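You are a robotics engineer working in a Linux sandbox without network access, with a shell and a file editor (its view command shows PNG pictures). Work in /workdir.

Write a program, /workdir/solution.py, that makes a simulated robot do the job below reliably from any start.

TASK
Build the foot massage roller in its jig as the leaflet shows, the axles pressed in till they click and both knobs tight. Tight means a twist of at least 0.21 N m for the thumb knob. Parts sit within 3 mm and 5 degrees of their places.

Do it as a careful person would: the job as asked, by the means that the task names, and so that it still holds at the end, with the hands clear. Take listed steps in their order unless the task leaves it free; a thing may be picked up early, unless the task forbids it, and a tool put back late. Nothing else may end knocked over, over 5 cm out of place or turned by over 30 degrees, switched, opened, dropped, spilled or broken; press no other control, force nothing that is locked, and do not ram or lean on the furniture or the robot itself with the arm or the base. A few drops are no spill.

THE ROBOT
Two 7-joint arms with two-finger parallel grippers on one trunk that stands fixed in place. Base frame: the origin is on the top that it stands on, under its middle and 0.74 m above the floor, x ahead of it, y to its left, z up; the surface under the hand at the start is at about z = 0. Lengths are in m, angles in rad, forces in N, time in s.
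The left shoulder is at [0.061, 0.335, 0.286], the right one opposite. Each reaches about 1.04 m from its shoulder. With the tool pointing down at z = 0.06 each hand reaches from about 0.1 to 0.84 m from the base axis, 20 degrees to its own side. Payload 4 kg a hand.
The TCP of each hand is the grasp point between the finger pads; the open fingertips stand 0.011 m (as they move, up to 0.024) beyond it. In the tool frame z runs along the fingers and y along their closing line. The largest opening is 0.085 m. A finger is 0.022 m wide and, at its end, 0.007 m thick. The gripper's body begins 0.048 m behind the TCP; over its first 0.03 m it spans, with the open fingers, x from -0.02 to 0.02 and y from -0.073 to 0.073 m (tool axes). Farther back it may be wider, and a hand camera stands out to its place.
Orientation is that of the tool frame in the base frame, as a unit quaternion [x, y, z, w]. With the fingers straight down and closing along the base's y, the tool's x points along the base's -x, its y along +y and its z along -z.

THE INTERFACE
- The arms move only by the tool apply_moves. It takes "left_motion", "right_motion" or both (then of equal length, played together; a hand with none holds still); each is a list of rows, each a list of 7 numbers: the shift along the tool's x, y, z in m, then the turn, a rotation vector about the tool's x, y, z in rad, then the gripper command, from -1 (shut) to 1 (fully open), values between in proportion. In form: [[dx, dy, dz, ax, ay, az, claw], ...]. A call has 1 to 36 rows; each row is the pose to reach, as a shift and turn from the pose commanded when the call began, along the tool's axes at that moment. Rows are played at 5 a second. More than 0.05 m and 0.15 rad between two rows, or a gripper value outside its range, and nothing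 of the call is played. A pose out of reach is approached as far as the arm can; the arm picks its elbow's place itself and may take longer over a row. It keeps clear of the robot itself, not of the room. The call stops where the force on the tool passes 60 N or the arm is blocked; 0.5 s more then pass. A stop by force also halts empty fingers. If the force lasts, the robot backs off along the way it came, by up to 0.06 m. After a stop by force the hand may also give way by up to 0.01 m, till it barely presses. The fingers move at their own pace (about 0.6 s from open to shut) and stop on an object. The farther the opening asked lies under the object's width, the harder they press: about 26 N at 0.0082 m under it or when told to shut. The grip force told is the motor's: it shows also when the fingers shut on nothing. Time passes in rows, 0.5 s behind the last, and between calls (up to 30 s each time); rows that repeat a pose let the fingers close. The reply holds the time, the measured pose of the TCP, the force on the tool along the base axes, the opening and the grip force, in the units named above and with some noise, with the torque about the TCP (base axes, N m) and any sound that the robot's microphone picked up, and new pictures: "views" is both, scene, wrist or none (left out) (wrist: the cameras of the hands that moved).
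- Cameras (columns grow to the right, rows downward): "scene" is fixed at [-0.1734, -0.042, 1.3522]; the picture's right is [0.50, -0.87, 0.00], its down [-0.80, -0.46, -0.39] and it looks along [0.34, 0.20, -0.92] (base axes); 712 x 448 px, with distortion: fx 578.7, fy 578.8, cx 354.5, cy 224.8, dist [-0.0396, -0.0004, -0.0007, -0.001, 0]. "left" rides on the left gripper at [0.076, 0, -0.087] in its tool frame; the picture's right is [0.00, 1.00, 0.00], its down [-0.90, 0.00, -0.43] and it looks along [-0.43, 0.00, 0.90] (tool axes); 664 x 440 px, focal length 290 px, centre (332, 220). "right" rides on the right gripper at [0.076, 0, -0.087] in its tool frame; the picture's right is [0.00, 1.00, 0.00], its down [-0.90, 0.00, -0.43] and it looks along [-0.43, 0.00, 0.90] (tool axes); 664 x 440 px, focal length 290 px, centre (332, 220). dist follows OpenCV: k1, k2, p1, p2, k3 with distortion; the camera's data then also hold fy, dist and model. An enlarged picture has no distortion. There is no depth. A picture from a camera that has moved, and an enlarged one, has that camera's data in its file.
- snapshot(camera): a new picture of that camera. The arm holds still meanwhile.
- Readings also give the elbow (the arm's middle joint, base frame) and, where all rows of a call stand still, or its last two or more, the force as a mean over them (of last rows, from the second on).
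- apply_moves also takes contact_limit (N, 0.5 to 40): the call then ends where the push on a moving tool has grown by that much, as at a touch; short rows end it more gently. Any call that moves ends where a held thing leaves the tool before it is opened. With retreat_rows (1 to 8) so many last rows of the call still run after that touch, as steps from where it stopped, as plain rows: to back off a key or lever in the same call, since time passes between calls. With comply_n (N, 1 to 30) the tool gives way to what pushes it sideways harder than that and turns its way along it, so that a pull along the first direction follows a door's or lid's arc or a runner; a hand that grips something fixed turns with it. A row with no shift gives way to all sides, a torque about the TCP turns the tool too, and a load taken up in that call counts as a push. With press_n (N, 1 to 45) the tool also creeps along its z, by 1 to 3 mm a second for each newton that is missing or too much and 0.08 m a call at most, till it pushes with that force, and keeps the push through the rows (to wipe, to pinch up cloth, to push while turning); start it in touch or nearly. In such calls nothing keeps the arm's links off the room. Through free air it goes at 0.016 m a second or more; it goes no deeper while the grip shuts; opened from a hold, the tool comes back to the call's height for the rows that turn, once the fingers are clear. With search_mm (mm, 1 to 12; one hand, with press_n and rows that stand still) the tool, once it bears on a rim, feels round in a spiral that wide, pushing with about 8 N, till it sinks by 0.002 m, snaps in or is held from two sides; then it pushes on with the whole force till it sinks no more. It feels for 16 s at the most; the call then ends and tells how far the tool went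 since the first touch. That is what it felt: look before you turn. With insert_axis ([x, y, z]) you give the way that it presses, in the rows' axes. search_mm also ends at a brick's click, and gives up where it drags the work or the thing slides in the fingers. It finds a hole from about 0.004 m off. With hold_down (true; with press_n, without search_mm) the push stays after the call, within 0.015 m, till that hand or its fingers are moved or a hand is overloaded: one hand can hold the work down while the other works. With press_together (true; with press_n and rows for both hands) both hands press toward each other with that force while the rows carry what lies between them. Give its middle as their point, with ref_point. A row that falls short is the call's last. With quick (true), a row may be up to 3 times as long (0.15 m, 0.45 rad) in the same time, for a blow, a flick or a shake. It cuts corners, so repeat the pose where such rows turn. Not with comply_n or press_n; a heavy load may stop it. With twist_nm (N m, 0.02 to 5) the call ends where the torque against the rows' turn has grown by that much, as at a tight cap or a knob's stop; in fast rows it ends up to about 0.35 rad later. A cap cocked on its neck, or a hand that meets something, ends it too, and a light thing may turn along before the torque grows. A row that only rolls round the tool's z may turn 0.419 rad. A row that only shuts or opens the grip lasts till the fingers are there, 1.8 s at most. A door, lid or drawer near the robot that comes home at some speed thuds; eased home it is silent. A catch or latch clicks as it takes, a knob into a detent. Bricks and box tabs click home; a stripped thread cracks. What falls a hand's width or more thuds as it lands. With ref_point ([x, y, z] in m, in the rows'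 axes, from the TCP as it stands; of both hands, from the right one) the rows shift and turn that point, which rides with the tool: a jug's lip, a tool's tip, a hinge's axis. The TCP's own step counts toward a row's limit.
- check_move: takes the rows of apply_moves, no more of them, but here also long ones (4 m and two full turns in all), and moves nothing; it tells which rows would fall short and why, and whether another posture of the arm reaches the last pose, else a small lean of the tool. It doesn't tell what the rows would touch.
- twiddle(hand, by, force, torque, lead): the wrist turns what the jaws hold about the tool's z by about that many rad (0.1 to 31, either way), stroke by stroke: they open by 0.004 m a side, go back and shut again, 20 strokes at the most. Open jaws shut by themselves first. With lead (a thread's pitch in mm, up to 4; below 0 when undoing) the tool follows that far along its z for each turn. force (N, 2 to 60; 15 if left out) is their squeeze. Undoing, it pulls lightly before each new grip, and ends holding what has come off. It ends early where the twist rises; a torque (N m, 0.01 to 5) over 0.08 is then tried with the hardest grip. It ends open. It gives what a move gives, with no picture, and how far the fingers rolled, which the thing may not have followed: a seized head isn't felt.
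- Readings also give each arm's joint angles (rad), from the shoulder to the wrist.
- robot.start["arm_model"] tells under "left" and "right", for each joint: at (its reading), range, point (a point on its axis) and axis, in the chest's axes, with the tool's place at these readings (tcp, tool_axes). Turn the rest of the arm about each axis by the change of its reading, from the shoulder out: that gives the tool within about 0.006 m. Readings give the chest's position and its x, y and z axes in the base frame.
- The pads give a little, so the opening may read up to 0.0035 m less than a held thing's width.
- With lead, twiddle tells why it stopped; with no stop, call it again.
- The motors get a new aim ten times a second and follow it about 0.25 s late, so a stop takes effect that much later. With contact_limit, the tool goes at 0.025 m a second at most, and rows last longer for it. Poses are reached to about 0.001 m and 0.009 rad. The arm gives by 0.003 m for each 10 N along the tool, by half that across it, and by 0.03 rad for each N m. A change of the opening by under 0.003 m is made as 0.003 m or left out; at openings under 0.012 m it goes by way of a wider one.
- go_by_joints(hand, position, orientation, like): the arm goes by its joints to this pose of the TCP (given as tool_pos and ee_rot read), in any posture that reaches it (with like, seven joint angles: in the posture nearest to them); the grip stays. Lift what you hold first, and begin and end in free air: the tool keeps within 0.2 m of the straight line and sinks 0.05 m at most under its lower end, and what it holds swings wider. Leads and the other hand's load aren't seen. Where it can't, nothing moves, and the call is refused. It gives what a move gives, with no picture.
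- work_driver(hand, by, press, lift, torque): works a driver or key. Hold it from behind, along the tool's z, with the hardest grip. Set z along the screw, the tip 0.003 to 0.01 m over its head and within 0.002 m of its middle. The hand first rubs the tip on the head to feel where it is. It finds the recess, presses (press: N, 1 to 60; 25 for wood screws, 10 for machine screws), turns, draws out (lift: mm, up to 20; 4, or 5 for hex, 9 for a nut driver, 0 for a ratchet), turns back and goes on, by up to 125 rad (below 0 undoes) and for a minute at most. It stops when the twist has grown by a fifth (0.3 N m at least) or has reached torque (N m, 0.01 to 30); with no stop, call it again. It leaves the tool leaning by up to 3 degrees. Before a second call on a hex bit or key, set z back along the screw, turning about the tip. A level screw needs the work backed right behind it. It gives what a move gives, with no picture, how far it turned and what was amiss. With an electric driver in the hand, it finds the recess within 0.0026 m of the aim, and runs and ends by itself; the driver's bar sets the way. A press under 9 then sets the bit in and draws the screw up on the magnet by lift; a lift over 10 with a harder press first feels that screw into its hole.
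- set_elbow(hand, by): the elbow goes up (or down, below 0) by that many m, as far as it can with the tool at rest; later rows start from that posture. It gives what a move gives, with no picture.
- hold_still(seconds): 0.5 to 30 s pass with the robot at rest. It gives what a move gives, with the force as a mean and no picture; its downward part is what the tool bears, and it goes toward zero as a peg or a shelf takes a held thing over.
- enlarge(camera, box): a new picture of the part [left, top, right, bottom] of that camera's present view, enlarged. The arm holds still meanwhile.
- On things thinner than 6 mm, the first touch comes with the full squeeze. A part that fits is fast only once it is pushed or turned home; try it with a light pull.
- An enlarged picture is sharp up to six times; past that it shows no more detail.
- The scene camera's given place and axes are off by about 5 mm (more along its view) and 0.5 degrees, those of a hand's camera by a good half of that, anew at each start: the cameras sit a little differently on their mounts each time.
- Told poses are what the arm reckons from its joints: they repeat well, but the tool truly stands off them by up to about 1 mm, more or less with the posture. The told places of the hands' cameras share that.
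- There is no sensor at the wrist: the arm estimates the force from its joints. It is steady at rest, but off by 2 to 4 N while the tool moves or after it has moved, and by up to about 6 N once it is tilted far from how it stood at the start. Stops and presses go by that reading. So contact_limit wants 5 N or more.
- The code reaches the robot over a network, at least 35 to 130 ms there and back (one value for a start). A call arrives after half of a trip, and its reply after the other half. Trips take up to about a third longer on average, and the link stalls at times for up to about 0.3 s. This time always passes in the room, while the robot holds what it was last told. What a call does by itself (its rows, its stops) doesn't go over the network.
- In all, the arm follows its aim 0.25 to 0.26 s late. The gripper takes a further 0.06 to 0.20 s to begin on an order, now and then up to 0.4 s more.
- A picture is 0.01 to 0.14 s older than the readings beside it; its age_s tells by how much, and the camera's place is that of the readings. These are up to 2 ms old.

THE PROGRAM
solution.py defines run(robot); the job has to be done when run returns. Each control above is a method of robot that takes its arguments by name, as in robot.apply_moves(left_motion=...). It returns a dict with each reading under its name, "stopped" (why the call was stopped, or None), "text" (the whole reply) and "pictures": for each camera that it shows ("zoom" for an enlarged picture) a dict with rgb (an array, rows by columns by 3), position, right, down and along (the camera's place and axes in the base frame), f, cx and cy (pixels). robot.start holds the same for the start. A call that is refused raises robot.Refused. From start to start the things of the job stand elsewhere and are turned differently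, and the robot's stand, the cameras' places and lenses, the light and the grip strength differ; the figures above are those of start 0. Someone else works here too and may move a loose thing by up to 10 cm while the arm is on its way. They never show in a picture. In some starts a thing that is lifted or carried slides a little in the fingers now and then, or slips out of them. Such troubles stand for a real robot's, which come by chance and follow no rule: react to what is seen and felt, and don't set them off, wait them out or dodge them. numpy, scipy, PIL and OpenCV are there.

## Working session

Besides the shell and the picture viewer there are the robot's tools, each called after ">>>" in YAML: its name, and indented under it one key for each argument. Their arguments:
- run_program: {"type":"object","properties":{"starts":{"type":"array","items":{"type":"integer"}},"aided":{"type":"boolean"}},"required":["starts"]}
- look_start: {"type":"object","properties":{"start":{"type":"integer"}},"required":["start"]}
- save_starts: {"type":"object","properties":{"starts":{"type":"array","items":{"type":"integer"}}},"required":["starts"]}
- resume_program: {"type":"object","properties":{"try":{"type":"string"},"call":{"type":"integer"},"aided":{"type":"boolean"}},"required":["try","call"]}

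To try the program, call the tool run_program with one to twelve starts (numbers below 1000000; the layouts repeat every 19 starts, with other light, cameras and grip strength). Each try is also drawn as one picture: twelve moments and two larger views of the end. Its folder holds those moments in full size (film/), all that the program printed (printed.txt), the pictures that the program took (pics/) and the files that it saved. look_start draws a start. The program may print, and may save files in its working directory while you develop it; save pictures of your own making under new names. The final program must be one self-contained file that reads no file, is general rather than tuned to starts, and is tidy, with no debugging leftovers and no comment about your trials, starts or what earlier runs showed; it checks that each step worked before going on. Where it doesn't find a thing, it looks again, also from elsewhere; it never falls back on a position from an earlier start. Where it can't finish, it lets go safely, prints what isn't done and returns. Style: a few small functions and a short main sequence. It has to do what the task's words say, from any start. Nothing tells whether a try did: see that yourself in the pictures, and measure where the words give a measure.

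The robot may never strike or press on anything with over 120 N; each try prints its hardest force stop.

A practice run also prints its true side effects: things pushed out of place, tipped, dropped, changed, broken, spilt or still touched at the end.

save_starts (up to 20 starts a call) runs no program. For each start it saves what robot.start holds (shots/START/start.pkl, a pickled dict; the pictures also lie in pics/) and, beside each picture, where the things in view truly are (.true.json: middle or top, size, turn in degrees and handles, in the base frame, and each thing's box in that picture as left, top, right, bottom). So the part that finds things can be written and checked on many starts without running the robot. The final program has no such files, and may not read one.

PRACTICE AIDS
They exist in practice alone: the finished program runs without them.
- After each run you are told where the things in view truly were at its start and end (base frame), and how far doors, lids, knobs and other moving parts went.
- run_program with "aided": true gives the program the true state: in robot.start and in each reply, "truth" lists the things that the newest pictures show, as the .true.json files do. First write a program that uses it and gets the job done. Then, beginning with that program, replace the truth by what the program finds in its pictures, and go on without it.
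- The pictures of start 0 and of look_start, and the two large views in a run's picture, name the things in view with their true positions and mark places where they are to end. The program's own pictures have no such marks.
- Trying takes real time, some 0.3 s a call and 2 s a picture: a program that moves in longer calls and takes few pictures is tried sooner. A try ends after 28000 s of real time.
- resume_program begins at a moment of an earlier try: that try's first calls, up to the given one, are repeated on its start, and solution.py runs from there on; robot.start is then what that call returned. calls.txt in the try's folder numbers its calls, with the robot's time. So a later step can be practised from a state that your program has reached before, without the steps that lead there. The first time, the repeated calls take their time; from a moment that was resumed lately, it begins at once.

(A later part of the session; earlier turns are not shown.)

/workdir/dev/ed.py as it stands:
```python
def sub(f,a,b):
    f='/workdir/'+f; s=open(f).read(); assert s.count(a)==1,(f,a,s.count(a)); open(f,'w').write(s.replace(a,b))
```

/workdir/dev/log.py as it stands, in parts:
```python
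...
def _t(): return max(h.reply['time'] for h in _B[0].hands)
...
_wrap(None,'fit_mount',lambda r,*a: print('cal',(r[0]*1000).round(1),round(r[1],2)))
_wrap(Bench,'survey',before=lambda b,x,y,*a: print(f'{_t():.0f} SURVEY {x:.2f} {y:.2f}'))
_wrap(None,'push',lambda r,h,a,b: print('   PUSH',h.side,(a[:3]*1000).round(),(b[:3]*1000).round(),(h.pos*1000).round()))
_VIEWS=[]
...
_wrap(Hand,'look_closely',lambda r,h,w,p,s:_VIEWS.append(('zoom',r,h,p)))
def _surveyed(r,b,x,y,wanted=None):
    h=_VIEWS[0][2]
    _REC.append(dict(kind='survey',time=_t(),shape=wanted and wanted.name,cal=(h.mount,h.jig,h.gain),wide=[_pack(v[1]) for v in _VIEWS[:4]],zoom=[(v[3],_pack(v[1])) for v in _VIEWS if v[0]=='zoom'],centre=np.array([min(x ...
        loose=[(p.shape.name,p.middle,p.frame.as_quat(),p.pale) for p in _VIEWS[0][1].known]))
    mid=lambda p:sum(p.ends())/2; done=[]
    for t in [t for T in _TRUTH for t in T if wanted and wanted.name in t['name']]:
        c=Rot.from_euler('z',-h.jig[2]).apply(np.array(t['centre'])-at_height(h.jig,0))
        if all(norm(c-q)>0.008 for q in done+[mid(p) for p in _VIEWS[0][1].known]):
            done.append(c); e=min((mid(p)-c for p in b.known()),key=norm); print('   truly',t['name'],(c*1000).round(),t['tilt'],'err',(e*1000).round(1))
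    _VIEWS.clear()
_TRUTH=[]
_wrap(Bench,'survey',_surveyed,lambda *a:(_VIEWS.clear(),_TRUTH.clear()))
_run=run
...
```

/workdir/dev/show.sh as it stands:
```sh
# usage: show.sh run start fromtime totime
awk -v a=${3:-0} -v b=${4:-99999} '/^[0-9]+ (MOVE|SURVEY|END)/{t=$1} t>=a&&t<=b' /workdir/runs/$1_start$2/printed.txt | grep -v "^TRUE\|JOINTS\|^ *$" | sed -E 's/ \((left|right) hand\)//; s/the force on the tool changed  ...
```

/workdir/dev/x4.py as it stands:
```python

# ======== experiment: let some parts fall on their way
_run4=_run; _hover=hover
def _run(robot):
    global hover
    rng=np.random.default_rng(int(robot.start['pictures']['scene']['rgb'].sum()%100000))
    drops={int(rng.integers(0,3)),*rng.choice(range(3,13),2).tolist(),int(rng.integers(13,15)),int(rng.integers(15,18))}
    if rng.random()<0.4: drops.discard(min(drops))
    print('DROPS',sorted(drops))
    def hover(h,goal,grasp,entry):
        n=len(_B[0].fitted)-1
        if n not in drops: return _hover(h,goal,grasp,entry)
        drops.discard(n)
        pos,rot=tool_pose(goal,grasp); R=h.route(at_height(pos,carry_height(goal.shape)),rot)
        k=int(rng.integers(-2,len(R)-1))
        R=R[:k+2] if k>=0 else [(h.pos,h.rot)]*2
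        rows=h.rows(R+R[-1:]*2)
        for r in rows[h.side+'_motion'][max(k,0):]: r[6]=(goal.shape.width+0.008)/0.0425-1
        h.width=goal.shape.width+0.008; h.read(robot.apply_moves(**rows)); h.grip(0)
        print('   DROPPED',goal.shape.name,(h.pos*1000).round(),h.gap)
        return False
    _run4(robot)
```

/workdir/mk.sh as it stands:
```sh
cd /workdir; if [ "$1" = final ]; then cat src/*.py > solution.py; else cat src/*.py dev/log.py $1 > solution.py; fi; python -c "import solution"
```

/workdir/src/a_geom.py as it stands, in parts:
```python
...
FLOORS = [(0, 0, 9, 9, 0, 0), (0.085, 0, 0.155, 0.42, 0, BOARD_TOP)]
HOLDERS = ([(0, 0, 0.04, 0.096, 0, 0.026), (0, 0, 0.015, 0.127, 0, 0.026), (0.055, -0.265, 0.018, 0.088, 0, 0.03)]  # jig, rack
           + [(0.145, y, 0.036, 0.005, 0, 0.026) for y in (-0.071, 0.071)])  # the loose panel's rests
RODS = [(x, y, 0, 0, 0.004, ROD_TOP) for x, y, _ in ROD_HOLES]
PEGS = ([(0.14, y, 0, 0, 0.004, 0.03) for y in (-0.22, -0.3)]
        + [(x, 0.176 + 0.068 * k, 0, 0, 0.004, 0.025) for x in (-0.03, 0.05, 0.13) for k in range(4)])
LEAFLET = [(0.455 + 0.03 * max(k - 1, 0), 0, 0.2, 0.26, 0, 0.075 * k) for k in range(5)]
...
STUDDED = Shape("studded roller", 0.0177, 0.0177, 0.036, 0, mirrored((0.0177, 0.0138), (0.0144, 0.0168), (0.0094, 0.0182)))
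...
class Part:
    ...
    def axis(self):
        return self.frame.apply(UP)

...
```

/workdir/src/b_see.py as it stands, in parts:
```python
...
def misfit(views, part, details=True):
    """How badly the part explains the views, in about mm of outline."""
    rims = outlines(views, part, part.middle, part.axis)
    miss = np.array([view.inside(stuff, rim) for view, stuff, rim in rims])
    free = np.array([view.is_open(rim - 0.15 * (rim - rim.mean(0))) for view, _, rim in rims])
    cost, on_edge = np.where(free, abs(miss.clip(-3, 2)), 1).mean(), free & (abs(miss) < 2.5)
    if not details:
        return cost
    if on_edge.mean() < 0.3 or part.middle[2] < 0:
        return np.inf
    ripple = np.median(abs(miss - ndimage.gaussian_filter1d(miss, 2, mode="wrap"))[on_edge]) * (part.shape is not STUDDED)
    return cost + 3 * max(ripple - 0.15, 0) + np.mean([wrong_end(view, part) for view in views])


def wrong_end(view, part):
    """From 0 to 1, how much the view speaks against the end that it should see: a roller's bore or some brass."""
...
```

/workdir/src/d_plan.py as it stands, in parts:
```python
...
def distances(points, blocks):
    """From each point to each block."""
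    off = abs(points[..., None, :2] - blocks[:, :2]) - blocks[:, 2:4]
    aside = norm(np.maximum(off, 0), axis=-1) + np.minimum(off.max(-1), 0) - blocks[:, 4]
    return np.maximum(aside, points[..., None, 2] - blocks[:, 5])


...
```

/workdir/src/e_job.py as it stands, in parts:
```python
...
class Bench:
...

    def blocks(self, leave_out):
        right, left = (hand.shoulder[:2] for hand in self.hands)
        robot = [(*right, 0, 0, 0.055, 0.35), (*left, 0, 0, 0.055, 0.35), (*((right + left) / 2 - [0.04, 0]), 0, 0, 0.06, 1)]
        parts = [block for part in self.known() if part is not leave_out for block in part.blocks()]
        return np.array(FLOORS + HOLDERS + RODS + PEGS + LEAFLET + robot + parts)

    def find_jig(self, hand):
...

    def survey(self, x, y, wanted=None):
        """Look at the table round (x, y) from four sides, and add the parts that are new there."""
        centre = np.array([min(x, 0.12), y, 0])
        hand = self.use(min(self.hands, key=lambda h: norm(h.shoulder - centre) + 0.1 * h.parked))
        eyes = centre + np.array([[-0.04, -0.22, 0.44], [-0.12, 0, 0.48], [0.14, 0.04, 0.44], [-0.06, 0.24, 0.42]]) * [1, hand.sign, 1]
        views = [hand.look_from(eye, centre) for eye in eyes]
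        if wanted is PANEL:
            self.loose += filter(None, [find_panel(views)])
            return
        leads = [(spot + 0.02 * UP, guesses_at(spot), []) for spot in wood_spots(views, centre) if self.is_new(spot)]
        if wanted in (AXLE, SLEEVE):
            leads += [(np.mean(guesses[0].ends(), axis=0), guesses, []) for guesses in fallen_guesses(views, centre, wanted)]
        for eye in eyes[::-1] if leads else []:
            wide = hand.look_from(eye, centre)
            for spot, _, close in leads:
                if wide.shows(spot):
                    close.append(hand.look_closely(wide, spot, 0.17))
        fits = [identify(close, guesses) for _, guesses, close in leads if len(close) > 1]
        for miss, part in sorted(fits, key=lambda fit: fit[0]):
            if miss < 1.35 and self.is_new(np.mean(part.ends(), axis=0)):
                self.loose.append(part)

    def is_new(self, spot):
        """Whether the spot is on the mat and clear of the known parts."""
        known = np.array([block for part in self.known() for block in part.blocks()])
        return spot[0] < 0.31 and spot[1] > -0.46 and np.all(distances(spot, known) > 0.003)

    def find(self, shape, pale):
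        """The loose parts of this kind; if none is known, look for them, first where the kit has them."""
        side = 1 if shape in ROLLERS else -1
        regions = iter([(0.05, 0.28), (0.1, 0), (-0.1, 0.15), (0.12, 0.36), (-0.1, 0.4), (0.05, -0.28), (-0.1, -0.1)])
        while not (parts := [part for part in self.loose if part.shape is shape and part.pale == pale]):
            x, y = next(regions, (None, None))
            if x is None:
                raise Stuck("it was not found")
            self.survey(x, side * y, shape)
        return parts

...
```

View /workdir/dev/m.png

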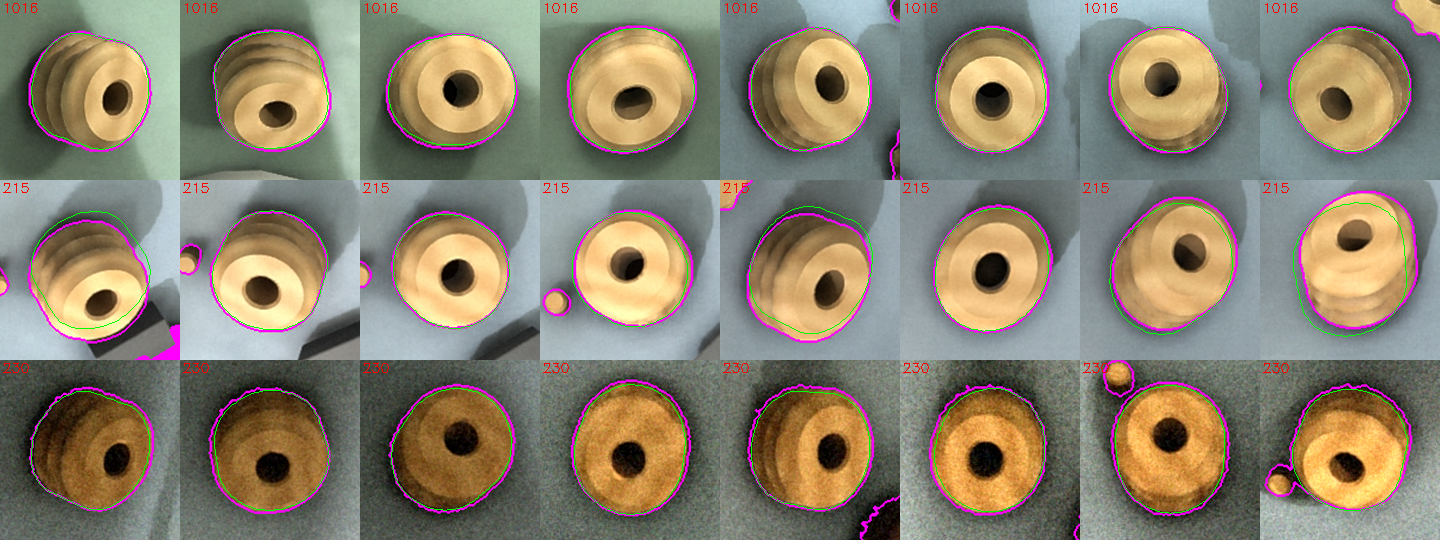

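```bash
cd /workdir/dev; python - <<'E'
from ed import sub
sub('src/b_see.py','''    ripple = np.median(abs(miss - ndimage.gaussian_filter1d(miss, 2, mode="wrap"))[on_edge]) * (part.shape is not STUDDED)
    return cost + 3 * max(ripple - 0.15, 0) + np.mean([wrong_end(view, part) for view in views])''',
'''    ripple = np.median(abs(miss - ndimage.gaussian_filter1d(miss, 2, mode="wrap"))[on_edge])
    wrong_ripple = max(0.25 - ripple if part.shape is STUDDED else ripple - 0.15, 0)
    return cost + 3 * wrong_ripple + np.mean([wrong_end(view, part) for view in views])''')
sub('src/e_job.py','''    def blocks(self, leave_out):
        right, left = (hand.shoulder[:2] for hand in self.hands)
        robot = [(*right, 0, 0, 0.055, 0.35), (*left, 0, 0, 0.055, 0.35), (*((right + left) / 2 - [0.04, 0]), 0, 0, 0.06, 1)]
        parts = [block for part in self.known() if part is not leave_out for block in part.blocks()]
        return np.array(FLOORS + HOLDERS + RODS + PEGS + LEAFLET + robot + parts)
''','''    def blocks(self, leave_out, fixtures=FLOORS + HOLDERS + RODS + PEGS + LEAFLET):
        """The blocks of the fixtures, the robot's three pillars and the known parts but one."""
        right, left = (hand.shoulder[:2] for hand in self.hands)
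        robot = [(*right, 0, 0, 0.055, 0.35), (*left, 0, 0, 0.055, 0.35), (*((right + left) / 2 - [0.04, 0]), 0, 0, 0.06, 1)]
        return np.array(fixtures + robot + [block for part in self.known() if part is not leave_out for block in part.blocks()])
''')
sub('src/e_job.py','''        """Whether the spot is on the mat and clear of the known parts."""
        known = np.array([block for part in self.known() for block in part.blocks()])
        return spot[0] < 0.31 and spot[1] > -0.46 and np.all(distances(spot, known) > 0.003)''',
'''        """Whether the spot is on the mat and clear of the robot and the known parts."""
        return spot[0] < 0.31 and spot[1] > -0.46 and np.all(distances(spot, self.blocks(None, fixtures=[])) > 0.003)''')
sub('src/e_job.py','def survey(self, x, y, wanted=None):','def survey(self, x, y, wanted=None, worst_fit=1.35):')
sub('src/e_job.py','if miss < 1.35 and','if miss < worst_fit and')
sub('src/e_job.py','self.survey(x, side * y, shape)','self.survey(x, side * y, shape, worst_fit=1.55)')
E
python t34.py | sed -E 's/\([^)]*\)//g; s/ (ax|sl)[^ ]*//g'; python t21.py | tail -n +2 | cut -c1-110 | grep -v "axle\|sleeve"
```

```text
1015 ?kn0.29 ?kn0.38 ri0.2+1.14 ri0.2+1.19 ri0.2+1.22 ri0.3+0.82 st0.4+0.64 st0.4+0.71 st0.5+0.52 st0.5+0.65 st0.6+0.54 st0.6+0.74
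1016 ?kn0.59 ?kn0.78 ri0.3+1.02 ri0.3+1.03 ri0.4+0.79 ri0.5+0.80 st0.5+0.61 st0.5+0.61 st0.5+0.66 st0.5+0.68 st0.6+0.45 st0.7+0.54
111 ?kn0.27 ?kn0.57 ri0.3+0.81 ri0.3+0.89 ri0.3+1.03 ri0.3+1.11 st0.5+0.57 st0.5+0.60 st0.5+0.66 st0.6+0.50 st0.6+0.99 st0.7+0.47
204 ?kn0.48 ?kn0.54 ri0.2+0.99 ri0.2+1.17 ri0.3+1.12 ri0.4+0.82 st0.4+0.72 st0.5+0.57 st0.5+0.58 st0.5+0.70 st0.6+0.47 st1.0+0.67
212 ?kn0.33 ?kn0.64 ?sl2.09 ri0.2+1.16 ri0.3+0.82 ri0.3+0.84 ri0.3+1.11 st0.5+0.58 st0.5+0.70 st0.5+0.79 st0.6+0.53 st0.6+0.59 st0.8+0.69
215 ?kn0.27 ?kn0.48 ri0.8+0.70 ri0.9+0.73 ri1.0+0.36 ri1.2+0.38 st0.9+0.35 st1.0+0.47 st1.0+0.56 st1.1+0.52 st1.1+0.59 st1.4+0.12
230 ?ax1.12 ?ax1.84 ?kn0.39 ?kn0.68 ?st1.67 ri0.4+0.80 ri0.4+0.91 ri0.7+0.56 ri0.8+0.41 st0.5+0.53 st0.5+0.57 st0.5+0.64 st0.6+0.50 st0.6+0.63 st0.8+0.80
233 ?kn0.40 ?kn0.94 ri0.3+0.89 ri0.4+1.07 ri0.5+0.96 ri0.7+0.83 st0.5+0.63 st0.5+0.64 st0.6+0.82 st0.7+0.54 st0.8+0.61 st0.9+0.53
81.8 ribbed [106. 66. 45.] t19 spots 1 rods 0 k0 mis 0.90 -> [0.9 2.5 1.8] t80
91.8 ribbed [50. 21. 43.] t13 spots 0 rods 0 MISSED
92.8 ribbed [35. 58. 42.] t16 spots 0 rods 0 MISSED
```

```bash
cd /workdir/dev; python - <<'E'
from ed import sub
sub('src/b_see.py','max(0.25 - ripple if','max(0.25 * abs(part.axis[2]) - ripple if')
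E
python t34.py | sed -E 's/\([^)]*\)//g; s/ (ax|sl|\?)[^ ]*//g' | grep "^215\|^230\|^233\|^212"; cd ..; W=150 sh dev/show.sh 027 215 | grep -B1 -A7 "FAILED" | head -50;  W=150 sh dev/show.sh 027 204 | grep -B4 -A6 "LOWER FAILED"
```

```text
212 ri0.2+1.16 ri0.3+0.82 ri0.3+0.84 ri0.3+1.11 st0.4+1.06 st0.5+0.58 st0.5+0.70 st0.5+0.79 st0.6+0.53 st0.6+0.59
215 ri0.8+0.67 ri0.9+0.73 ri1.0+0.36 ri1.2+0.38 st0.9+0.35 st1.0+0.44 st1.0+0.47 st1.0+0.56 st1.1+0.52 st1.1+0.59
230 ri0.4+0.80 ri0.4+0.91 ri0.7+0.56 ri0.8+0.41 st0.5+0.53 st0.5+0.57 st0.5+0.64 st0.6+0.50 st0.6+0.63 st0.8+0.80
233 ri0.3+0.89 ri0.4+1.07 ri0.5+0.96 ri0.7+0.83 st0.5+0.63 st0.5+0.64 st0.5+0.92 st0.5+0.94 st0.6+0.82 st0.7+0.54
 again None 0.52
 PICK FAILED gap 0.0525
373 SURVEY 0.22 0.23
 seen [0.166 0.233] 4 studded roller [165.4 233.6 31.7] 1.12
 truly dark studded roller [167. 234. 32.] 0 err [-1.6 -0.8 -0.3]
396 MOVE left studded roller [165.4 233.6 31.7] lean 0 head 345 -> GOAL [11. 46. 93.] head 300
 again [0.2 0.5 0. ] 0.85
 lowered -1.2 [10.4 46.3 108.3] 0.0357 [0.9 0.4 0. 2.1 -0. 0.7 0.2]
426 MOVE left pale ribbed roller [192. 311.3 27.3] lean 0 head 0 -> GOAL [11. 0. 93.] head 300
--
 play 1147.6 r [79.1 -140.8 96.4] err 0.5 0.01 {} F [1.2, 0.3, 2.2] gap 0.0 ['stopped in row 4: the held thing left the tool] [0.579, 0.415, 0.056, 2.
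 PICK FAILED gap 0.0
1151 SURVEY 0.08 -0.14
 seen [0.085 -0.139] 4 knob [85.8 -139.4 25. ] 0.65
 no [0.141 -0.299] 4 axle [140.4 -300.6 24.6] 2.68
 no [0.141 -0.221] 4 axle [141. -220. 23.3] 2.72
1174 MOVE right knob [85.8 -139.4 25. ] lean 0 head 30 -> GOAL [-4. -94. 174.] head 45
 again [-0.7 -0.6 0. ] 1.4
 play 1197.8 r [0.4 -97.7 195.7] err 12.0 0.00 cl8 F [1.1, -0.4, 2.6] gap 0.0275 ["stopped in row 6: CONTACT] 
 lowered -0.8 [21.5 -48.7 111. ] 0.0339 [0.4 0.6 -0.1 2. -0.1 1.1 -0.2]
450 MOVE left pale studded roller [-68.5 412.5 31.7] lean 8 head 75 -> GOAL [11. 46. 122.] head 315
 again [0.1 0.2 0. ] 0.36
 play 472.4 l [34.2 306.8 228.2] err 263.4 1.48 {} F [-0.2, 1.0, 1.1] gap 0.0 ['heard: thud', 'stopped in row 6: the held thing left the tool] [-0.962
 LOWER FAILED inf [34.2 306.8 228.2] 0.0 [-1. 0.1 -0.1 2. 0. 1.1 0.1]
475 SURVEY 0.03 0.31
 seen [-0.172 0.288] 4 pale studded roller [-170.8 288.9 17.7] 0.48
 seen [-0.002 0.328] 4 pale studded roller [-2.3 327.8 31.7] 0.5
 truly pale studded roller [-171. 289. 18.] 0 err [-0.1 -0.5 -0.3]
 truly pale studded roller [-3. 328. 32.] 0 err [0.3 -0.6 -0.3]
504 MOVE left pale studded roller [-2.3 327.8 31.7] lean 8 head 60 -> GOAL [11. 46. 122.] head 315
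```

```bash
cd /workdir; rm -rf old/src_027; cp -r src old/src_027; sh mk.sh dev/x4.py
```

```text
(no output)
```

>>> run_program:
  starts: [230,96,97,99,100,101,102,211,237,1008]
  aided: true

```text
start 230: the program ran to its end; ended at 394 s after 243 calls; force stops 0; side effects: none; picture: runs/028_start230/film.png
truly, at the start (base frame, m): side panel middle [0.367, 0.238, 0.034], turned -90.0 degrees; dark studded roller middle [0.433, 0.473, 0.032], turned -128.0 degrees; pale studded roller middle [0.192, 0.482, 0.032], turned -90.0 degrees; dark ribbed roller middle [0.321, 0.474, 0.027], turned 28.0 degrees; pale ribbed roller middle [0.272, 0.414, 0.027], turned -90.0 degrees; pale ribbed roller middle [0.324, 0.532, 0.027], turned -82.0 degrees; dark ribbed roller middle [0.222, 0.566, 0.027], turned -108.0 degrees; pale studded roller middle [0.326, 0.612, 0.032], turned -32.0 degrees; dark studded roller middle [0.125, 0.408, 0.018], turned 158.0 degrees; pale studded roller middle [0.401, 0.612, 0.032], turned -47.0 degrees; spacer sleeve middle [0.362, 0.018, 0.069], turned -90.0 degrees; spacer sleeve middle [0.362, -0.062, 0.069], turned -90.0 degrees; roller axle middle [0.277, 0.038, 0.085], turned -90.0 degrees; roller axle middle [0.277, -0.027, 0.085], turned -90.0 degrees; roller axle middle [0.277, -0.092, 0.085], turned -90.0 degrees; thumb knob middle [0.114, -0.07, 0.011], turned 58.0 degrees
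truly, at the end (base frame, m): side panel middle [0.367, 0.238, 0.034], turned -90.0 degrees; pale studded roller middle [0.123, 0.635, 0.018], turned -177.0 degrees; dark studded roller middle [0.433, 0.473, 0.032], turned -128.0 degrees; pale studded roller middle [0.192, 0.482, 0.032], turned -90.0 degrees; dark ribbed roller middle [0.321, 0.474, 0.027], turned 28.0 degrees; pale ribbed roller middle [0.272, 0.414, 0.027], turned -90.0 degrees; pale ribbed roller middle [0.324, 0.532, 0.027], turned -82.0 degrees; dark ribbed roller middle [0.222, 0.566, 0.027], turned -108.0 degrees; pale studded roller middle [0.326, 0.612, 0.032], turned -32.0 degrees; dark studded roller middle [0.125, 0.408, 0.018], turned 158.0 degrees; pale studded roller middle [0.401, 0.612, 0.032], turned -47.0 degrees; spacer sleeve middle [0.362, 0.018, 0.069], turned -90.0 degrees; spacer sleeve middle [0.362, -0.062, 0.069], turned -90.0 degrees; roller axle middle [0.24, 0.247, 0.035], turned 51.0 degrees; roller axle middle [0.233, 0.284, 0.085], turned -45.0 degrees; roller axle middle [0.226, 0.225, 0.089], turned -56.0 degrees

start 96: the program ran to its end; ended at 2081 s after 917 calls; force stops 0; side effects: none; picture: runs/028_start96/film.png
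truly, at the start (base frame, m): side panel middle [0.417, 0.188, 0.034], turned -90.0 degrees; pale studded roller middle [0.159, 0.507, 0.018], turned 146.0 degrees; dark studded roller middle [0.489, 0.51, 0.032], turned 78.0 degrees; dark ribbed roller middle [0.352, 0.429, 0.027], turned -114.0 degrees; pale ribbed roller middle [0.265, 0.377, 0.027], turned 58.0 degrees; pale ribbed roller middle [0.454, 0.578, 0.027], turned 87.0 degrees; dark ribbed roller middle [0.232, 0.46, 0.027], turned 20.0 degrees; pale studded roller middle [0.376, 0.556, 0.032], turned -115.0 degrees; dark studded roller middle [0.157, 0.355, 0.017], turned -90.0 degrees; pale studded roller middle [0.474, 0.438, 0.032], turned 84.0 degrees; spacer sleeve middle [0.412, -0.032, 0.069], turned -90.0 degrees; spacer sleeve middle [0.412, -0.112, 0.069], turned -90.0 degrees; roller axle middle [0.327, -0.012, 0.085], turned -90.0 degrees; roller axle middle [0.327, -0.077, 0.085], turned -90.0 degrees; roller axle middle [0.327, -0.142, 0.085], turned -90.0 degrees; thumb knob middle [0.158, -0.021, 0.011], turned 165.0 degrees
truly, at the end (base frame, m): side panel middle [0.272, 0.189, 0.148], turned -90.0 degrees; pale studded roller middle [0.282, 0.235, 0.121], turned 11.0 degrees; dark studded roller middle [0.282, 0.235, 0.085], turned 169.0 degrees; pale studded roller middle [0.283, 0.143, 0.121], turned 135.0 degrees; dark ribbed roller middle [0.283, 0.188, 0.045], turned 168.0 degrees; pale ribbed roller middle [0.283, 0.188, 0.099], turned -33.0 degrees; pale ribbed roller middle [0.283, 0.189, 0.072], turned 0.0 degrees; dark ribbed roller middle [0.283, 0.188, 0.125], turned -129.0 degrees; pale studded roller middle [0.283, 0.234, 0.05], turned 145.0 degrees; dark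 studded roller middle [0.283, 0.143, 0.085], turned -69.0 degrees; pale studded roller middle [0.284, 0.142, 0.05], turned -47.0 degrees; spacer sleeve middle [0.268, 0.283, 0.085], turned -90.0 degrees; spacer sleeve middle [0.269, 0.095, 0.085], turned 173.0 degrees; roller axle middle [0.283, 0.235, 0.085], turned -59.0 degrees; roller axle middle [0.283, 0.143, 0.085], turned 106.0 degrees; roller axle middle [0.283, 0.189, 0.085], turned -59.0 degrees

start 97: the program ran to its end; ended at 969 s after 561 calls; force stops 0; side effects: none; picture: runs/028_start97/film.png
truly, at the start (base frame, m): side panel middle [0.367, 0.238, 0.034], turned -90.0 degrees; pale studded roller middle [0.123, 0.635, 0.018], turned -177.0 degrees; dark studded roller middle [0.433, 0.473, 0.032], turned -128.0 degrees; pale studded roller middle [0.192, 0.482, 0.032], turned -90.0 degrees; dark ribbed roller middle [0.321, 0.474, 0.027], turned 28.0 degrees; pale ribbed roller middle [0.272, 0.414, 0.027], turned -90.0 degrees; pale ribbed roller middle [0.324, 0.532, 0.027], turned -82.0 degrees; dark ribbed roller middle [0.222, 0.566, 0.027], turned -108.0 degrees; pale studded roller middle [0.326, 0.612, 0.032], turned -32.0 degrees; dark studded roller middle [0.125, 0.408, 0.018], turned 158.0 degrees; pale studded roller middle [0.401, 0.612, 0.032], turned -47.0 degrees; spacer sleeve middle [0.362, 0.018, 0.069], turned -90.0 degrees; spacer sleeve middle [0.362, -0.062, 0.069], turned -90.0 degrees; roller axle middle [0.277, 0.038, 0.085], turned -90.0 degrees; roller axle middle [0.277, -0.027, 0.085], turned -90.0 degrees; roller axle middle [0.277, -0.092, 0.085], turned -90.0 degrees
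truly, at the end (base frame, m): side panel middle [0.367, 0.238, 0.034], turned -90.0 degrees; pale studded roller middle [0.234, 0.192, 0.121], turned 93.0 degrees; dark studded roller middle [0.233, 0.284, 0.085], turned 115.0 degrees; pale studded roller middle [0.233, 0.283, 0.05], turned -126.0 degrees; dark ribbed roller middle [0.234, 0.237, 0.045], turned -59.0 degrees; pale ribbed roller middle [0.233, 0.238, 0.072], turned 172.0 degrees; pale ribbed roller middle [0.233, 0.237, 0.099], turned -172.0 degrees; dark ribbed roller middle [0.233, 0.237, 0.125], turned 117.0 degrees; pale studded roller middle [0.233, 0.192, 0.05], turned 106.0 degrees; dark studded roller middle [0.232, 0.192, 0.085], turned 128.0 degrees; pale studded roller middle [0.233, 0.283, 0.121], turned -137.0 degrees; spacer sleeve middle [0.358, 0.177, 0.097], turned -55.0 degrees; spacer sleeve middle [0.218, 0.332, 0.085], turned 0.0 degrees; roller axle middle [0.233, 0.283, 0.085], turned -45.0 degrees; roller axle middle [0.233, 0.237, 0.085], turned -60.0 degrees; roller axle middle [0.233, 0.191, 0.085], turned -60.0 degrees

start 99: the simulator could not run this start; take another

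start 100: the simulator could not run this start; take another

start 101: the program ran to its end; ended at 595 s after 369 calls; force stops 0; side effects: none; picture: runs/028_start101/film.png
truly, at the start (base frame, m): side panel middle [0.417, -0.012, 0.034], turned -90.0 degrees; pale studded roller middle [0.164, 0.238, 0.018], turned 115.0 degrees; dark studded roller middle [0.494, 0.214, 0.032], turned 43.0 degrees; pale studded roller middle [0.222, 0.314, 0.032], turned -132.0 degrees; dark ribbed roller middle [0.355, 0.323, 0.027], turned 114.0 degrees; pale ribbed roller middle [0.269, 0.151, 0.027], turned 159.0 degrees; pale ribbed roller middle [0.463, 0.299, 0.027], turned 18.0 degrees; dark ribbed roller middle [0.151, 0.347, 0.013], turned -29.0 degrees; pale studded roller middle [0.43, 0.36, 0.032], turned -167.0 degrees; dark studded roller middle [0.16, 0.2, 0.017], turned 95.0 degrees; pale studded roller middle [0.357, 0.384, 0.032], turned 96.0 degrees; spacer sleeve middle [0.412, -0.232, 0.069], turned -90.0 degrees; spacer sleeve middle [0.412, -0.312, 0.069], turned -90.0 degrees; roller axle middle [0.327, -0.212, 0.085], turned -90.0 degrees; roller axle middle [0.327, -0.277, 0.085], turned -90.0 degrees; roller axle middle [0.327, -0.342, 0.085], turned -90.0 degrees
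truly, at the end (base frame, m): side panel middle [0.418, -0.011, 0.034], turned -91.0 degrees; pale studded roller middle [0.164, 0.238, 0.018], turned 115.0 degrees; pale studded roller middle [0.222, 0.314, 0.032], turned -132.0 degrees; dark ribbed roller middle [0.355, 0.323, 0.027], turned 114.0 degrees; pale ribbed roller middle [0.269, 0.151, 0.027], turned 159.0 degrees; dark ribbed roller middle [0.151, 0.347, 0.013], turned -29.0 degrees; dark studded roller middle [0.16, 0.2, 0.017], turned 95.0 degrees; pale studded roller middle [0.357, 0.384, 0.032], turned 96.0 degrees; spacer sleeve middle [0.412, -0.232, 0.069], turned -90.0 degrees; spacer sleeve middle [0.412, -0.312, 0.069], turned -90.0 degrees; roller axle middle [0.282, 0.034, 0.085], turned -45.0 degrees; roller axle middle [0.384, -0.033, 0.021], turned -13.0 degrees; roller axle middle [0.282, -0.012, 0.085], turned -30.0 degrees; thumb knob middle [0.283, -0.219, 0.025], turned -117.0 degrees; thumb knob middle [0.165, -0.371, 0.011], turned 32.0 degrees; roller frame middle [0.271, -0.012, 0.091], turned -90.0 degrees

start 102: the simulator could not run this start; take another

start 211: the program ran to its end; ended at 1761 s after 979 calls; force stops 0; side effects: none; picture: runs/028_start211/film.png
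truly, at the start (base frame, m): side panel middle [0.367, 0.238, 0.034], turned -90.0 degrees; pale studded roller middle [0.123, 0.635, 0.018], turned -177.0 degrees; dark studded roller middle [0.433, 0.473, 0.032], turned -128.0 degrees; pale studded roller middle [0.192, 0.482, 0.032], turned -90.0 degrees; dark ribbed roller middle [0.321, 0.474, 0.027], turned 28.0 degrees; pale ribbed roller middle [0.272, 0.414, 0.027], turned -90.0 degrees; pale ribbed roller middle [0.324, 0.532, 0.027], turned -82.0 degrees; dark ribbed roller middle [0.222, 0.566, 0.027], turned -108.0 degrees; pale studded roller middle [0.326, 0.612, 0.032], turned -32.0 degrees; pale studded roller middle [0.401, 0.612, 0.032], turned -47.0 degrees; spacer sleeve middle [0.362, 0.018, 0.069], turned -90.0 degrees; spacer sleeve middle [0.362, -0.062, 0.069], turned -90.0 degrees; roller axle middle [0.277, 0.038, 0.085], turned -90.0 degrees; roller axle middle [0.277, -0.027, 0.085], turned -90.0 degrees; roller axle middle [0.277, -0.092, 0.085], turned -90.0 degrees; thumb knob middle [0.114, -0.07, 0.011], turned 58.0 degrees
truly, at the end (base frame, m): side panel middle [0.374, 0.239, 0.034], turned -91.0 degrees; pale studded roller middle [0.123, 0.635, 0.018], turned -177.0 degrees; dark studded roller middle [0.233, 0.285, 0.085], turned 115.0 degrees; pale studded roller middle [0.233, 0.284, 0.05], turned -127.0 degrees; dark ribbed roller middle [0.232, 0.239, 0.045], turned -99.0 degrees; pale ribbed roller middle [0.331, 0.285, 0.027], turned -95.0 degrees; pale ribbed roller middle [0.233, 0.239, 0.072], turned 173.0 degrees; dark ribbed roller middle [0.222, 0.566, 0.027], turned -108.0 degrees; pale studded roller middle [0.233, 0.284, 0.121], turned -112.0 degrees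; dark studded roller middle [0.233, 0.192, 0.085], turned 129.0 degrees; pale studded roller middle [0.233, 0.193, 0.05], turned -179.0 degrees; spacer sleeve middle [0.362, 0.018, 0.069], turned -90.0 degrees; spacer sleeve middle [0.362, -0.062, 0.069], turned -90.0 degrees; roller axle middle [0.233, 0.193, 0.085], turned -136.0 degrees; roller axle middle [0.233, 0.285, 0.085], turned -44.0 degrees; roller axle middle [0.233, 0.239, 0.085], turned -60.0 degrees

start 237: the program ran to its end; ended at 1618 s after 731 calls; force stops 0; side effects: none; picture: runs/028_start237/film.png
truly, at the start (base frame, m): side panel middle [0.417, 0.188, 0.034], turned -90.0 degrees; pale studded roller middle [0.161, 0.516, 0.018], turned -36.0 degrees; dark studded roller middle [0.383, 0.552, 0.032], turned 104.0 degrees; pale studded roller middle [0.298, 0.498, 0.032], turned -89.0 degrees; dark ribbed roller middle [0.491, 0.454, 0.027], turned -59.0 degrees; pale ribbed roller middle [0.15, 0.348, 0.013], turned -153.0 degrees; pale ribbed roller middle [0.366, 0.475, 0.027], turned -64.0 degrees; dark ribbed roller middle [0.162, 0.453, 0.013], turned -121.0 degrees; pale studded roller middle [0.322, 0.568, 0.032], turned -90.0 degrees; dark studded roller middle [0.242, 0.364, 0.032], turned -90.0 degrees; pale studded roller middle [0.349, 0.418, 0.032], turned 177.0 degrees; spacer sleeve middle [0.412, -0.032, 0.069], turned -90.0 degrees; spacer sleeve middle [0.412, -0.112, 0.069], turned -90.0 degrees; roller axle middle [0.327, -0.012, 0.085], turned -90.0 degrees; roller axle middle [0.327, -0.077, 0.085], turned -90.0 degrees; roller axle middle [0.327, -0.142, 0.085], turned -90.0 degrees
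truly, at the end (base frame, m): side panel middle [0.272, 0.189, 0.148], turned -90.0 degrees; pale studded roller middle [0.282, 0.143, 0.121], turned -132.0 degrees; dark studded roller middle [0.283, 0.235, 0.085], turned 11.0 degrees; pale studded roller middle [0.284, 0.235, 0.05], turned 173.0 degrees; dark ribbed roller middle [0.283, 0.188, 0.045], turned 146.0 degrees; pale ribbed roller middle [0.283, 0.189, 0.099], turned 100.0 degrees; pale ribbed roller middle [0.283, 0.188, 0.072], turned -157.0 degrees; dark ribbed roller middle [0.283, 0.189, 0.125], turned 100.0 degrees; pale studded roller middle [0.283, 0.234, 0.121], turned -97.0 degrees; dark studded roller middle [0.282, 0.143, 0.085], turned -126.0 degrees; pale studded roller middle [0.282, 0.143, 0.05], turned 107.0 degrees; spacer sleeve middle [0.268, 0.282, 0.085], turned -90.0 degrees; spacer sleeve middle [0.267, 0.095, 0.085], turned -143.0 degrees; roller axle middle [0.283, 0.234, 0.085], turned -60.0 degrees; roller axle middle [0.283, 0.188, 0.085], turned -75.0 degrees; roller axle middle [0.283, 0.142, 0.085], turned -60.0 degrees

start 1008: the program ran to its end; ended at 1734 s after 774 calls; force stops 0; side effects: none; picture: runs/028_start1008/film.png
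truly, at the start (base frame, m): side panel middle [0.417, 0.188, 0.034], turned -90.0 degrees; pale studded roller middle [0.159, 0.507, 0.018], turned 146.0 degrees; dark studded roller middle [0.489, 0.51, 0.032], turned 78.0 degrees; dark ribbed roller middle [0.352, 0.429, 0.027], turned -114.0 degrees; pale ribbed roller middle [0.265, 0.377, 0.027], turned 58.0 degrees; pale ribbed roller middle [0.454, 0.578, 0.027], turned 87.0 degrees; dark ribbed roller middle [0.232, 0.46, 0.027], turned 19.0 degrees; pale studded roller middle [0.376, 0.556, 0.032], turned -115.0 degrees; dark studded roller middle [0.158, 0.355, 0.017], turned -90.0 degrees; pale studded roller middle [0.474, 0.438, 0.032], turned 84.0 degrees; spacer sleeve middle [0.412, -0.032, 0.069], turned -90.0 degrees; spacer sleeve middle [0.412, -0.112, 0.069], turned -90.0 degrees; roller axle middle [0.327, -0.012, 0.085], turned -90.0 degrees; roller axle middle [0.327, -0.077, 0.085], turned -90.0 degrees; roller axle middle [0.327, -0.142, 0.085], turned -90.0 degrees; thumb knob middle [0.158, -0.021, 0.011], turned 165.0 degrees
truly, at the end (base frame, m): side panel middle [0.272, 0.189, 0.148], turned -90.0 degrees; pale studded roller middle [0.283, 0.143, 0.121], turned -18.0 degrees; dark studded roller middle [0.283, 0.234, 0.085], turned -24.0 degrees; pale studded roller middle [0.282, 0.234, 0.121], turned -117.0 degrees; dark ribbed roller middle [0.282, 0.189, 0.045], turned 154.0 degrees; pale ribbed roller middle [0.283, 0.189, 0.099], turned -41.0 degrees; pale ribbed roller middle [0.283, 0.189, 0.072], turned 0.0 degrees; dark ribbed roller middle [0.283, 0.189, 0.125], turned -130.0 degrees; pale studded roller middle [0.282, 0.235, 0.05], turned 154.0 degrees; dark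 studded roller middle [0.283, 0.143, 0.085], turned -67.0 degrees; pale studded roller middle [0.283, 0.143, 0.05], turned -75.0 degrees; spacer sleeve middle [0.267, 0.283, 0.085], turned -90.0 degrees; spacer sleeve middle [0.268, 0.095, 0.085], turned -51.0 degrees; roller axle middle [0.283, 0.235, 0.085], turned -60.0 degrees; roller axle middle [0.283, 0.189, 0.085], turned -74.0 degrees; roller axle middle [0.283, 0.143, 0.085], turned 166.0 degrees
```

```bash
cd /workdir; ls -d runs/028_*; du -sh runs/028_*/rec.pkl | tr '\n' ' '; rm -rf runs/*/pics; for s in 230 97; do echo == $s; W=140 sh dev/show.sh 028 $s | grep -v " no \[\|play" | tail -22; done
```

```text
runs/028_start100
runs/028_start1008
runs/028_start101
runs/028_start102
runs/028_start211
runs/028_start230
runs/028_start237
runs/028_start96
runs/028_start97
runs/028_start99
61M	runs/028_start1008/rec.pkl 53M	runs/028_start101/rec.pkl 113M	runs/028_start211/rec.pkl 34M	runs/028_start230/rec.pkl 50M	runs/028_start237/rec.pkl 82M	runs/028_start96/rec.pkl 44M	runs/028_start97/rec.pkl == 230
 seen [-0.106 -0.308] 4 knob [-105.6 -306.8 11. ] ax [0. 0. -1.] 0.65
 seen [-0.01 -0.414] 4 knob [-8.7 -411.4 25. ] 0.38
 seen [0.056 -0.332] 4 axle [56.9 -329.4 29.6] 0.68
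 seen [0.056 -0.198] 4 axle [57.3 -198.9 29.6] 0.65
 seen [0.058 -0.266] 4 axle [57.2 -264.2 29.9] 0.68
 seen [0.142 -0.302] 4 sleeve [141.8 -299.1 69. ] 0.45
 seen [0.142 -0.218] 4 sleeve [141.9 -219.5 69. ] 0.43
181 MOVE left axle [57.3 -198.9 29.6] lean 16 head 300 -> GOAL [11. 46. 32.] head 345
 again [-0.2 -0.3 0. ] 1.04
 LOWER FAILED inf [43.1 2.1 284.6] 0.0 [0.4 0. -0.1 1.9 0. 1.4 0. ]
223 SURVEY 0.04 0.00
 seen [0.056 -0.023] 4 axle [59.1 -25.3 38. ] ax [-0.79 0.62 0. ] 0.68
 truly roller axle [17. 8. 35.] 90 err [0. -0. 3.1]
269 MOVE left axle [57.2 -264.2 29.9] lean 16 head 300 -> GOAL [11. 46. 32.] head 345
 again [0.1 0.1 0. ] 0.98
 lowered 3.5 [16.5 44.8 117. ] 0.0101 [0.3 0.3 0.1 2.4 -0. 0.8 0.1]
312 MOVE right axle [56.9 -329.4 29.6] lean 0 head 45 -> GOAL [11. 0. 32.] head 75
 again [-1. -0.2 0. ] 0.72
 lowered 8.2 [12.8 0.3 118.2] 0.0096 [1.2 0.8 -0.2 1.2 0.1 1.1 -0. ]
 proud -51.0
Stopped at the axle: it does not click in. Not fitted: axle, axle, studded roller, ribbed roller, studded roller, studded roller, ribbed rol
381 END
== 97
 try: _run(robot)
 ~~~~^^^^^^^
 File "solution.py", line 1243, in _run
 _run4(robot)
 ~~~~~^^^^^^^
 File "solution.py", line 1124, in run
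 bench.fit(*steps[0])
 ~~~~~~~~~^^^^^^^^^^^
 File "solution.py", line 1083, in fit
 move = self.next_move(goal)
 File "solution.py", line 1145, in g
 r=f(*a,**k)
 File "solution.py", line 1049, in next_move
 parts = self.find(goal.shape, goal.pale)
 File "solution.py", line 1044, in find
 self.survey(x, side * y, shape, worst_fit=1.55)
 ~~~~~~~~~~~^^^^^^^^^^^^^^^^^^^^^^^^^^^^^^^^^^^^
 File "solution.py", line 1144, in g
 if before: before(*a,**k)
 ~~~~~~^^^^^^^^
TypeError: <lambda>() got an unexpected keyword argument 'worst_fit'
963 END
```

```bash
cd /workdir; for s in 101; do echo == $s; W=140 sh dev/show.sh 028 $s | grep -v " no \[\|play" | tail -26; done; echo == 211; W=140 sh dev/show.sh 028 211 | grep -v " no \[\|play" | grep -A22 "DROPPED ribbed"
```

```text
== 101
532 SURVEY 0.10 -0.07
 truly roller axle [112. -21. 21.] 91 err [3.5 -39.8 7.2]
CRASH Traceback (most recent call last):
 File "solution.py", line 1209, in run
 try: _run(robot)
 ~~~~^^^^^^^
 File "solution.py", line 1243, in _run
 _run4(robot)
 ~~~~~^^^^^^^
 File "solution.py", line 1124, in run
 bench.fit(*steps[0])
 ~~~~~~~~~^^^^^^^^^^^
 File "solution.py", line 1083, in fit
 move = self.next_move(goal)
 File "solution.py", line 1145, in g
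 r=f(*a,**k)
 File "solution.py", line 1049, in next_move
 parts = self.find(goal.shape, goal.pale)
 File "solution.py", line 1044, in find
 self.survey(x, side * y, shape, worst_fit=1.55)
 ~~~~~~~~~~~^^^^^^^^^^^^^^^^^^^^^^^^^^^^^^^^^^^^
 File "solution.py", line 1144, in g
 if before: before(*a,**k)
 ~~~~~~^^^^^^^^
TypeError: <lambda>() got an unexpected keyword argument 'worst_fit'
580 END
== 211
 DROPPED ribbed roller [44. 47. 223.] 0.0
 LOWER FAILED inf [44.1 47.2 222.7] 0.0 [0.1 0. -0.3 2.2 0.1 1.1 0.4]
829 SURVEY 0.04 0.05
 seen [0.102 0.047] 4 pale ribbed roller [106.4 47.5 27.3] 0.53
 truly pale ribbed roller [107. 48. 27.] 180 err [-0.6 -0.2 0.3]
863 MOVE left pale ribbed roller [102.2 293.6 27.3] lean 8 head 45 -> GOAL [11. 0. 93.] head 300
 again [-0.2 -0.5 0. ] 0.4
 lowered -1.8 [12.8 -2.5 109.3] 0.036 [0.6 0.2 -0. 2.4 0.1 0.6 0.3]
903 MOVE left studded roller [-96.5 169.5 17.7] lean 33 head 15 -> GOAL [11. -46. 93.] head 345
 again [-1. -0.8 0. ] 0.44
 lowered -0.7 [23.6 -49.5 111.1] 0.034 [0.6 0.6 0.2 2. -0.2 1.1 -0. ]
936 MOVE left pale studded roller [130.7 392.2 31.7] lean 8 head 45 -> GOAL [11. 46. 122.] head 315
 again [0.1 -0.6 0. ] 0.37
 DROPPED studded roller [92. 108. 228.] 0.0
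 LOWER FAILED inf [91.8 107.9 228.2] 0.0 [-0.4 0.1 -0.3 2.1 0.1 1.1 0.3]
965 SURVEY 0.09 0.11
 seen [0.099 0.12 ] 4 pale studded roller [99.4 119.5 31.7] 0.5
 truly pale studded roller [100. 120. 32.] 0 err [-0.5 -0.1 -0.3]
998 MOVE left pale studded roller [99.4 119.5 31.7] lean 8 head 345 -> GOAL [11. 46. 122.] head 315
 again [-0.6 0.1 0. ] 0.34
 lowered -0.2 [13.1 43.6 139.4] 0.0352 [0.6 0.1 0.3 2.4 0.1 0.7 0.4]
1031 MOVE NONE FAILED ribbed roller
 PUSH left [100. 95. 50.] [100. 55. 50.] [101. 55. 210.]
```

```bash
cd /workdir; ls runs/028_start99 runs/028_start100; python - <<'E'
import sys; sys.path.insert(0,'dev')
from ed import sub
sub('dev/log.py',"before=lambda b,x,y,*a: print(f'{_t():.0f} SURVEY","before=lambda b,x,y,*a,**k: print(f'{_t():.0f} SURVEY")
sub('dev/log.py',"def _surveyed(r,b,x,y,wanted=None):","def _surveyed(r,b,x,y,wanted=None,**k):")
sub('dev/log.py',"lambda *a:(_VIEWS.clear()","lambda *a,**k:(_VIEWS.clear()")
E
echo == 211; W=120 sh dev/show.sh 028 211 1030 1330 | grep  "PUSH\|truly\|MOVE [lr]\|CONTACT"; echo == 101; W=130 sh dev/show.sh 028 101 150 540 | grep -v " no \[\|lowered"; echo == 97;  W=130 sh dev/show.sh 028 97 | grep -A8 "DROPPED sleeve"
```

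```text
runs/028_start100:
printed.txt
solution.py

runs/028_start99:
printed.txt
solution.py
== 211
 PUSH left [100. 95. 50.] [100. 55. 50.] [101. 55. 210.]
 truly pale ribbed roller [110. 19. 27.] 180 err [-1.5 1.5 0.3]
 PUSH right [103. -17. 49.] [103. -1. 49.] [102. -1. 210.]
 truly pale ribbed roller [110. 28. 27.] 180 err [-1.4 0.7 0.3]
 PUSH right [103. -9. 49.] [103. 7. 49.] [103. 8. 210.]
 truly pale ribbed roller [110. 38. 27.] 180 err [-1.4 1.5 0.3]
 PUSH right [103. 2. 49.] [103. 18. 49.] [103. 18. 210.]
 truly pale ribbed roller [110. 47. 27.] 180 err [-0.8 0.7 0.3]
== 101
168 MOVE right axle [54.9 -199.6 29.7] lean 0 head 30 -> GOAL [11. 46. 32.] head 75
 again [0.7 -0.3 0. ] 0.81
 play 227.8 r [11. 46.2 110.2] err 1.4 0.00 cl8 F [-1.3, 1.2, 1.3] gap 0.0099 ["stopped in row 8: CONTACT] 
 play 230.0 r [11.7 47.6 107.9] err 2.8 0.01 {'press_n': 25} F [-3.2, -2.0, 24.7] gap 0.0099 ['heard: snap'] 
 play 233.7 r [10.6 46.5 126.4] err 11.4 0.01 {} F [-1.0, 0.2, -2.3] gap 0.0195 [] [0.949, 0.503, -0.101, 1.841, 0.072, 0.798, 0.2
235 MOVE right axle [55.1 -264.9 29.8] lean 0 head 15 -> GOAL [11. 0. 32.] head 60
 again [0.7 -0.4 0. ] 0.82
 DROPPED axle [47. -68. 283.] 0.0
 LOWER FAILED inf [46.8 -68.1 283.4] 0.0 [0.7 0.2 -0. 1.8 0. 1.2 0.1]
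259 SURVEY 0.05 -0.07
 seen [0.107 -0.077] 4 knob [118.4 -68.3 30.5] ax [-0.98 0.05 0.19] 1.09
 seen [0.109 0.026] 4 axle [105. -79.2 22. ] ax [0.04 1. -0.02] 0.58
 truly roller axle [107. -26. 21.] 91 err [0. 0.1 -0.3]
295 MOVE right axle [55.2 -330. 29.5] lean 0 head 0 -> GOAL [11. 0. 32.] head 60
 again [0.6 -0.2 0. ] 0.82
 play 338.6 r [11.8 1.3 105.3] err 3.7 0.01 {'press_n': 25} F [-2.8, -1.8, 22.9] gap 0.0099 ['heard: snap'] 
 play 342.5 r [11.7 0.5 125.3] err 9.8 0.01 {} F [-1.6, 1.4, -2.1] gap 0.0195 [] [1.025, 0.436, 0.086, 1.967, -0.042, 0.744, 0.134
344 MOVE NONE FAILED axle
 PUSH left [98. -108. 43.] [98. -92. 43.] [99. -93. 208.]
377 SURVEY 0.10 -0.09
 seen [0.122 0.022] 4 axle [99.7 -72.6 22. ] ax [0.23 0.97 -0.02] 0.58
 truly roller axle [112. -21. 21.] 91 err [-0.3 0.3 -0.3]
433 MOVE NONE FAILED axle
433 SURVEY 0.10 -0.07
 seen [0.096 -0.082] 4 axle [99.7 -72.8 22. ] ax [0.23 0.97 -0.02] 0.57
 truly roller axle [112. -21. 21.] 91 err [-0.3 0. -0.3]
485 MOVE NONE FAILED axle
485 SURVEY 0.10 -0.07
 seen [0.108 -0.073] 4 knob [115.8 -60.6 28.2] ax [-0.99 0.14 0. ] 1.21
 seen [0.095 -0.082] 4 axle [99.6 -72.8 22. ] ax [0.23 0.97 -0.02] 0.61
 truly roller axle [112. -21. 21.] 91 err [-0.4 0.1 -0.3]
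532 MOVE NONE FAILED axle
532 SURVEY 0.10 -0.07
 truly roller axle [112. -21. 21.] 91 err [3.5 -39.8 7.2]
CRASH Traceback (most recent call last):
 File "solution.py", line 1209, in run
 try: _run(robot)
 ~~~~^^^^^^^
 File "solution.py", line 1243, in _run
 _run4(robot)
 ~~~~~^^^^^^^
 File "solution.py", line 1124, in run
 bench.fit(*steps[0])
 ~~~~~~~~~^^^^^^^^^^^
 File "solution.py", line 1083, in fit
 move = self.next_move(goal)
 File "solution.py", line 1145, in g
 r=f(*a,**k)
 File "solution.py", line 1049, in next_move
 parts = self.find(goal.shape, goal.pale)
 File "solution.py", line 1044, in find
 self.survey(x, side * y, shape, worst_fit=1.55)
 ~~~~~~~~~~~^^^^^^^^^^^^^^^^^^^^^^^^^^^^^^^^^^^^
 File "solution.py", line 1144, in g
 if before: before(*a,**k)
 ~~~~~~^^^^^^^^
TypeError: <lambda>() got an unexpected keyword argument 'worst_fit'
== 97
 DROPPED sleeve [122. -32. 295.] 0.0
 LOWER FAILED inf [122.3 -32. 295.2] 0.0 [0.5 0.2 0.2 1.7 -0.1 1.4 -0.3]
893 SURVEY 0.12 -0.03
 no [-0.138 0.11 ] 3 sleeve [-138. 118.8 46.7] ax [-0.09 0.15 0.98] 1.61
 no [0.32 -0.255] 3 sleeve [329.5 -240.1 20.3] ax [0.93 0.28 0.25] inf
 no [-0.152 0.058] 3 sleeve [-147.6 63.8 4.1] ax [-0.22 -0.29 0.93] 2.25
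 truly spacer sleeve [136. -60. 97.] 0 err [8.8 60.6 -63. ]
924 MOVE left sleeve [140.2 -299.9 69. ] lean 16 head 315 -> GOAL [-4. 94. 85.] head 45
 again [-0.1 0.3 0. ] 0.27
```

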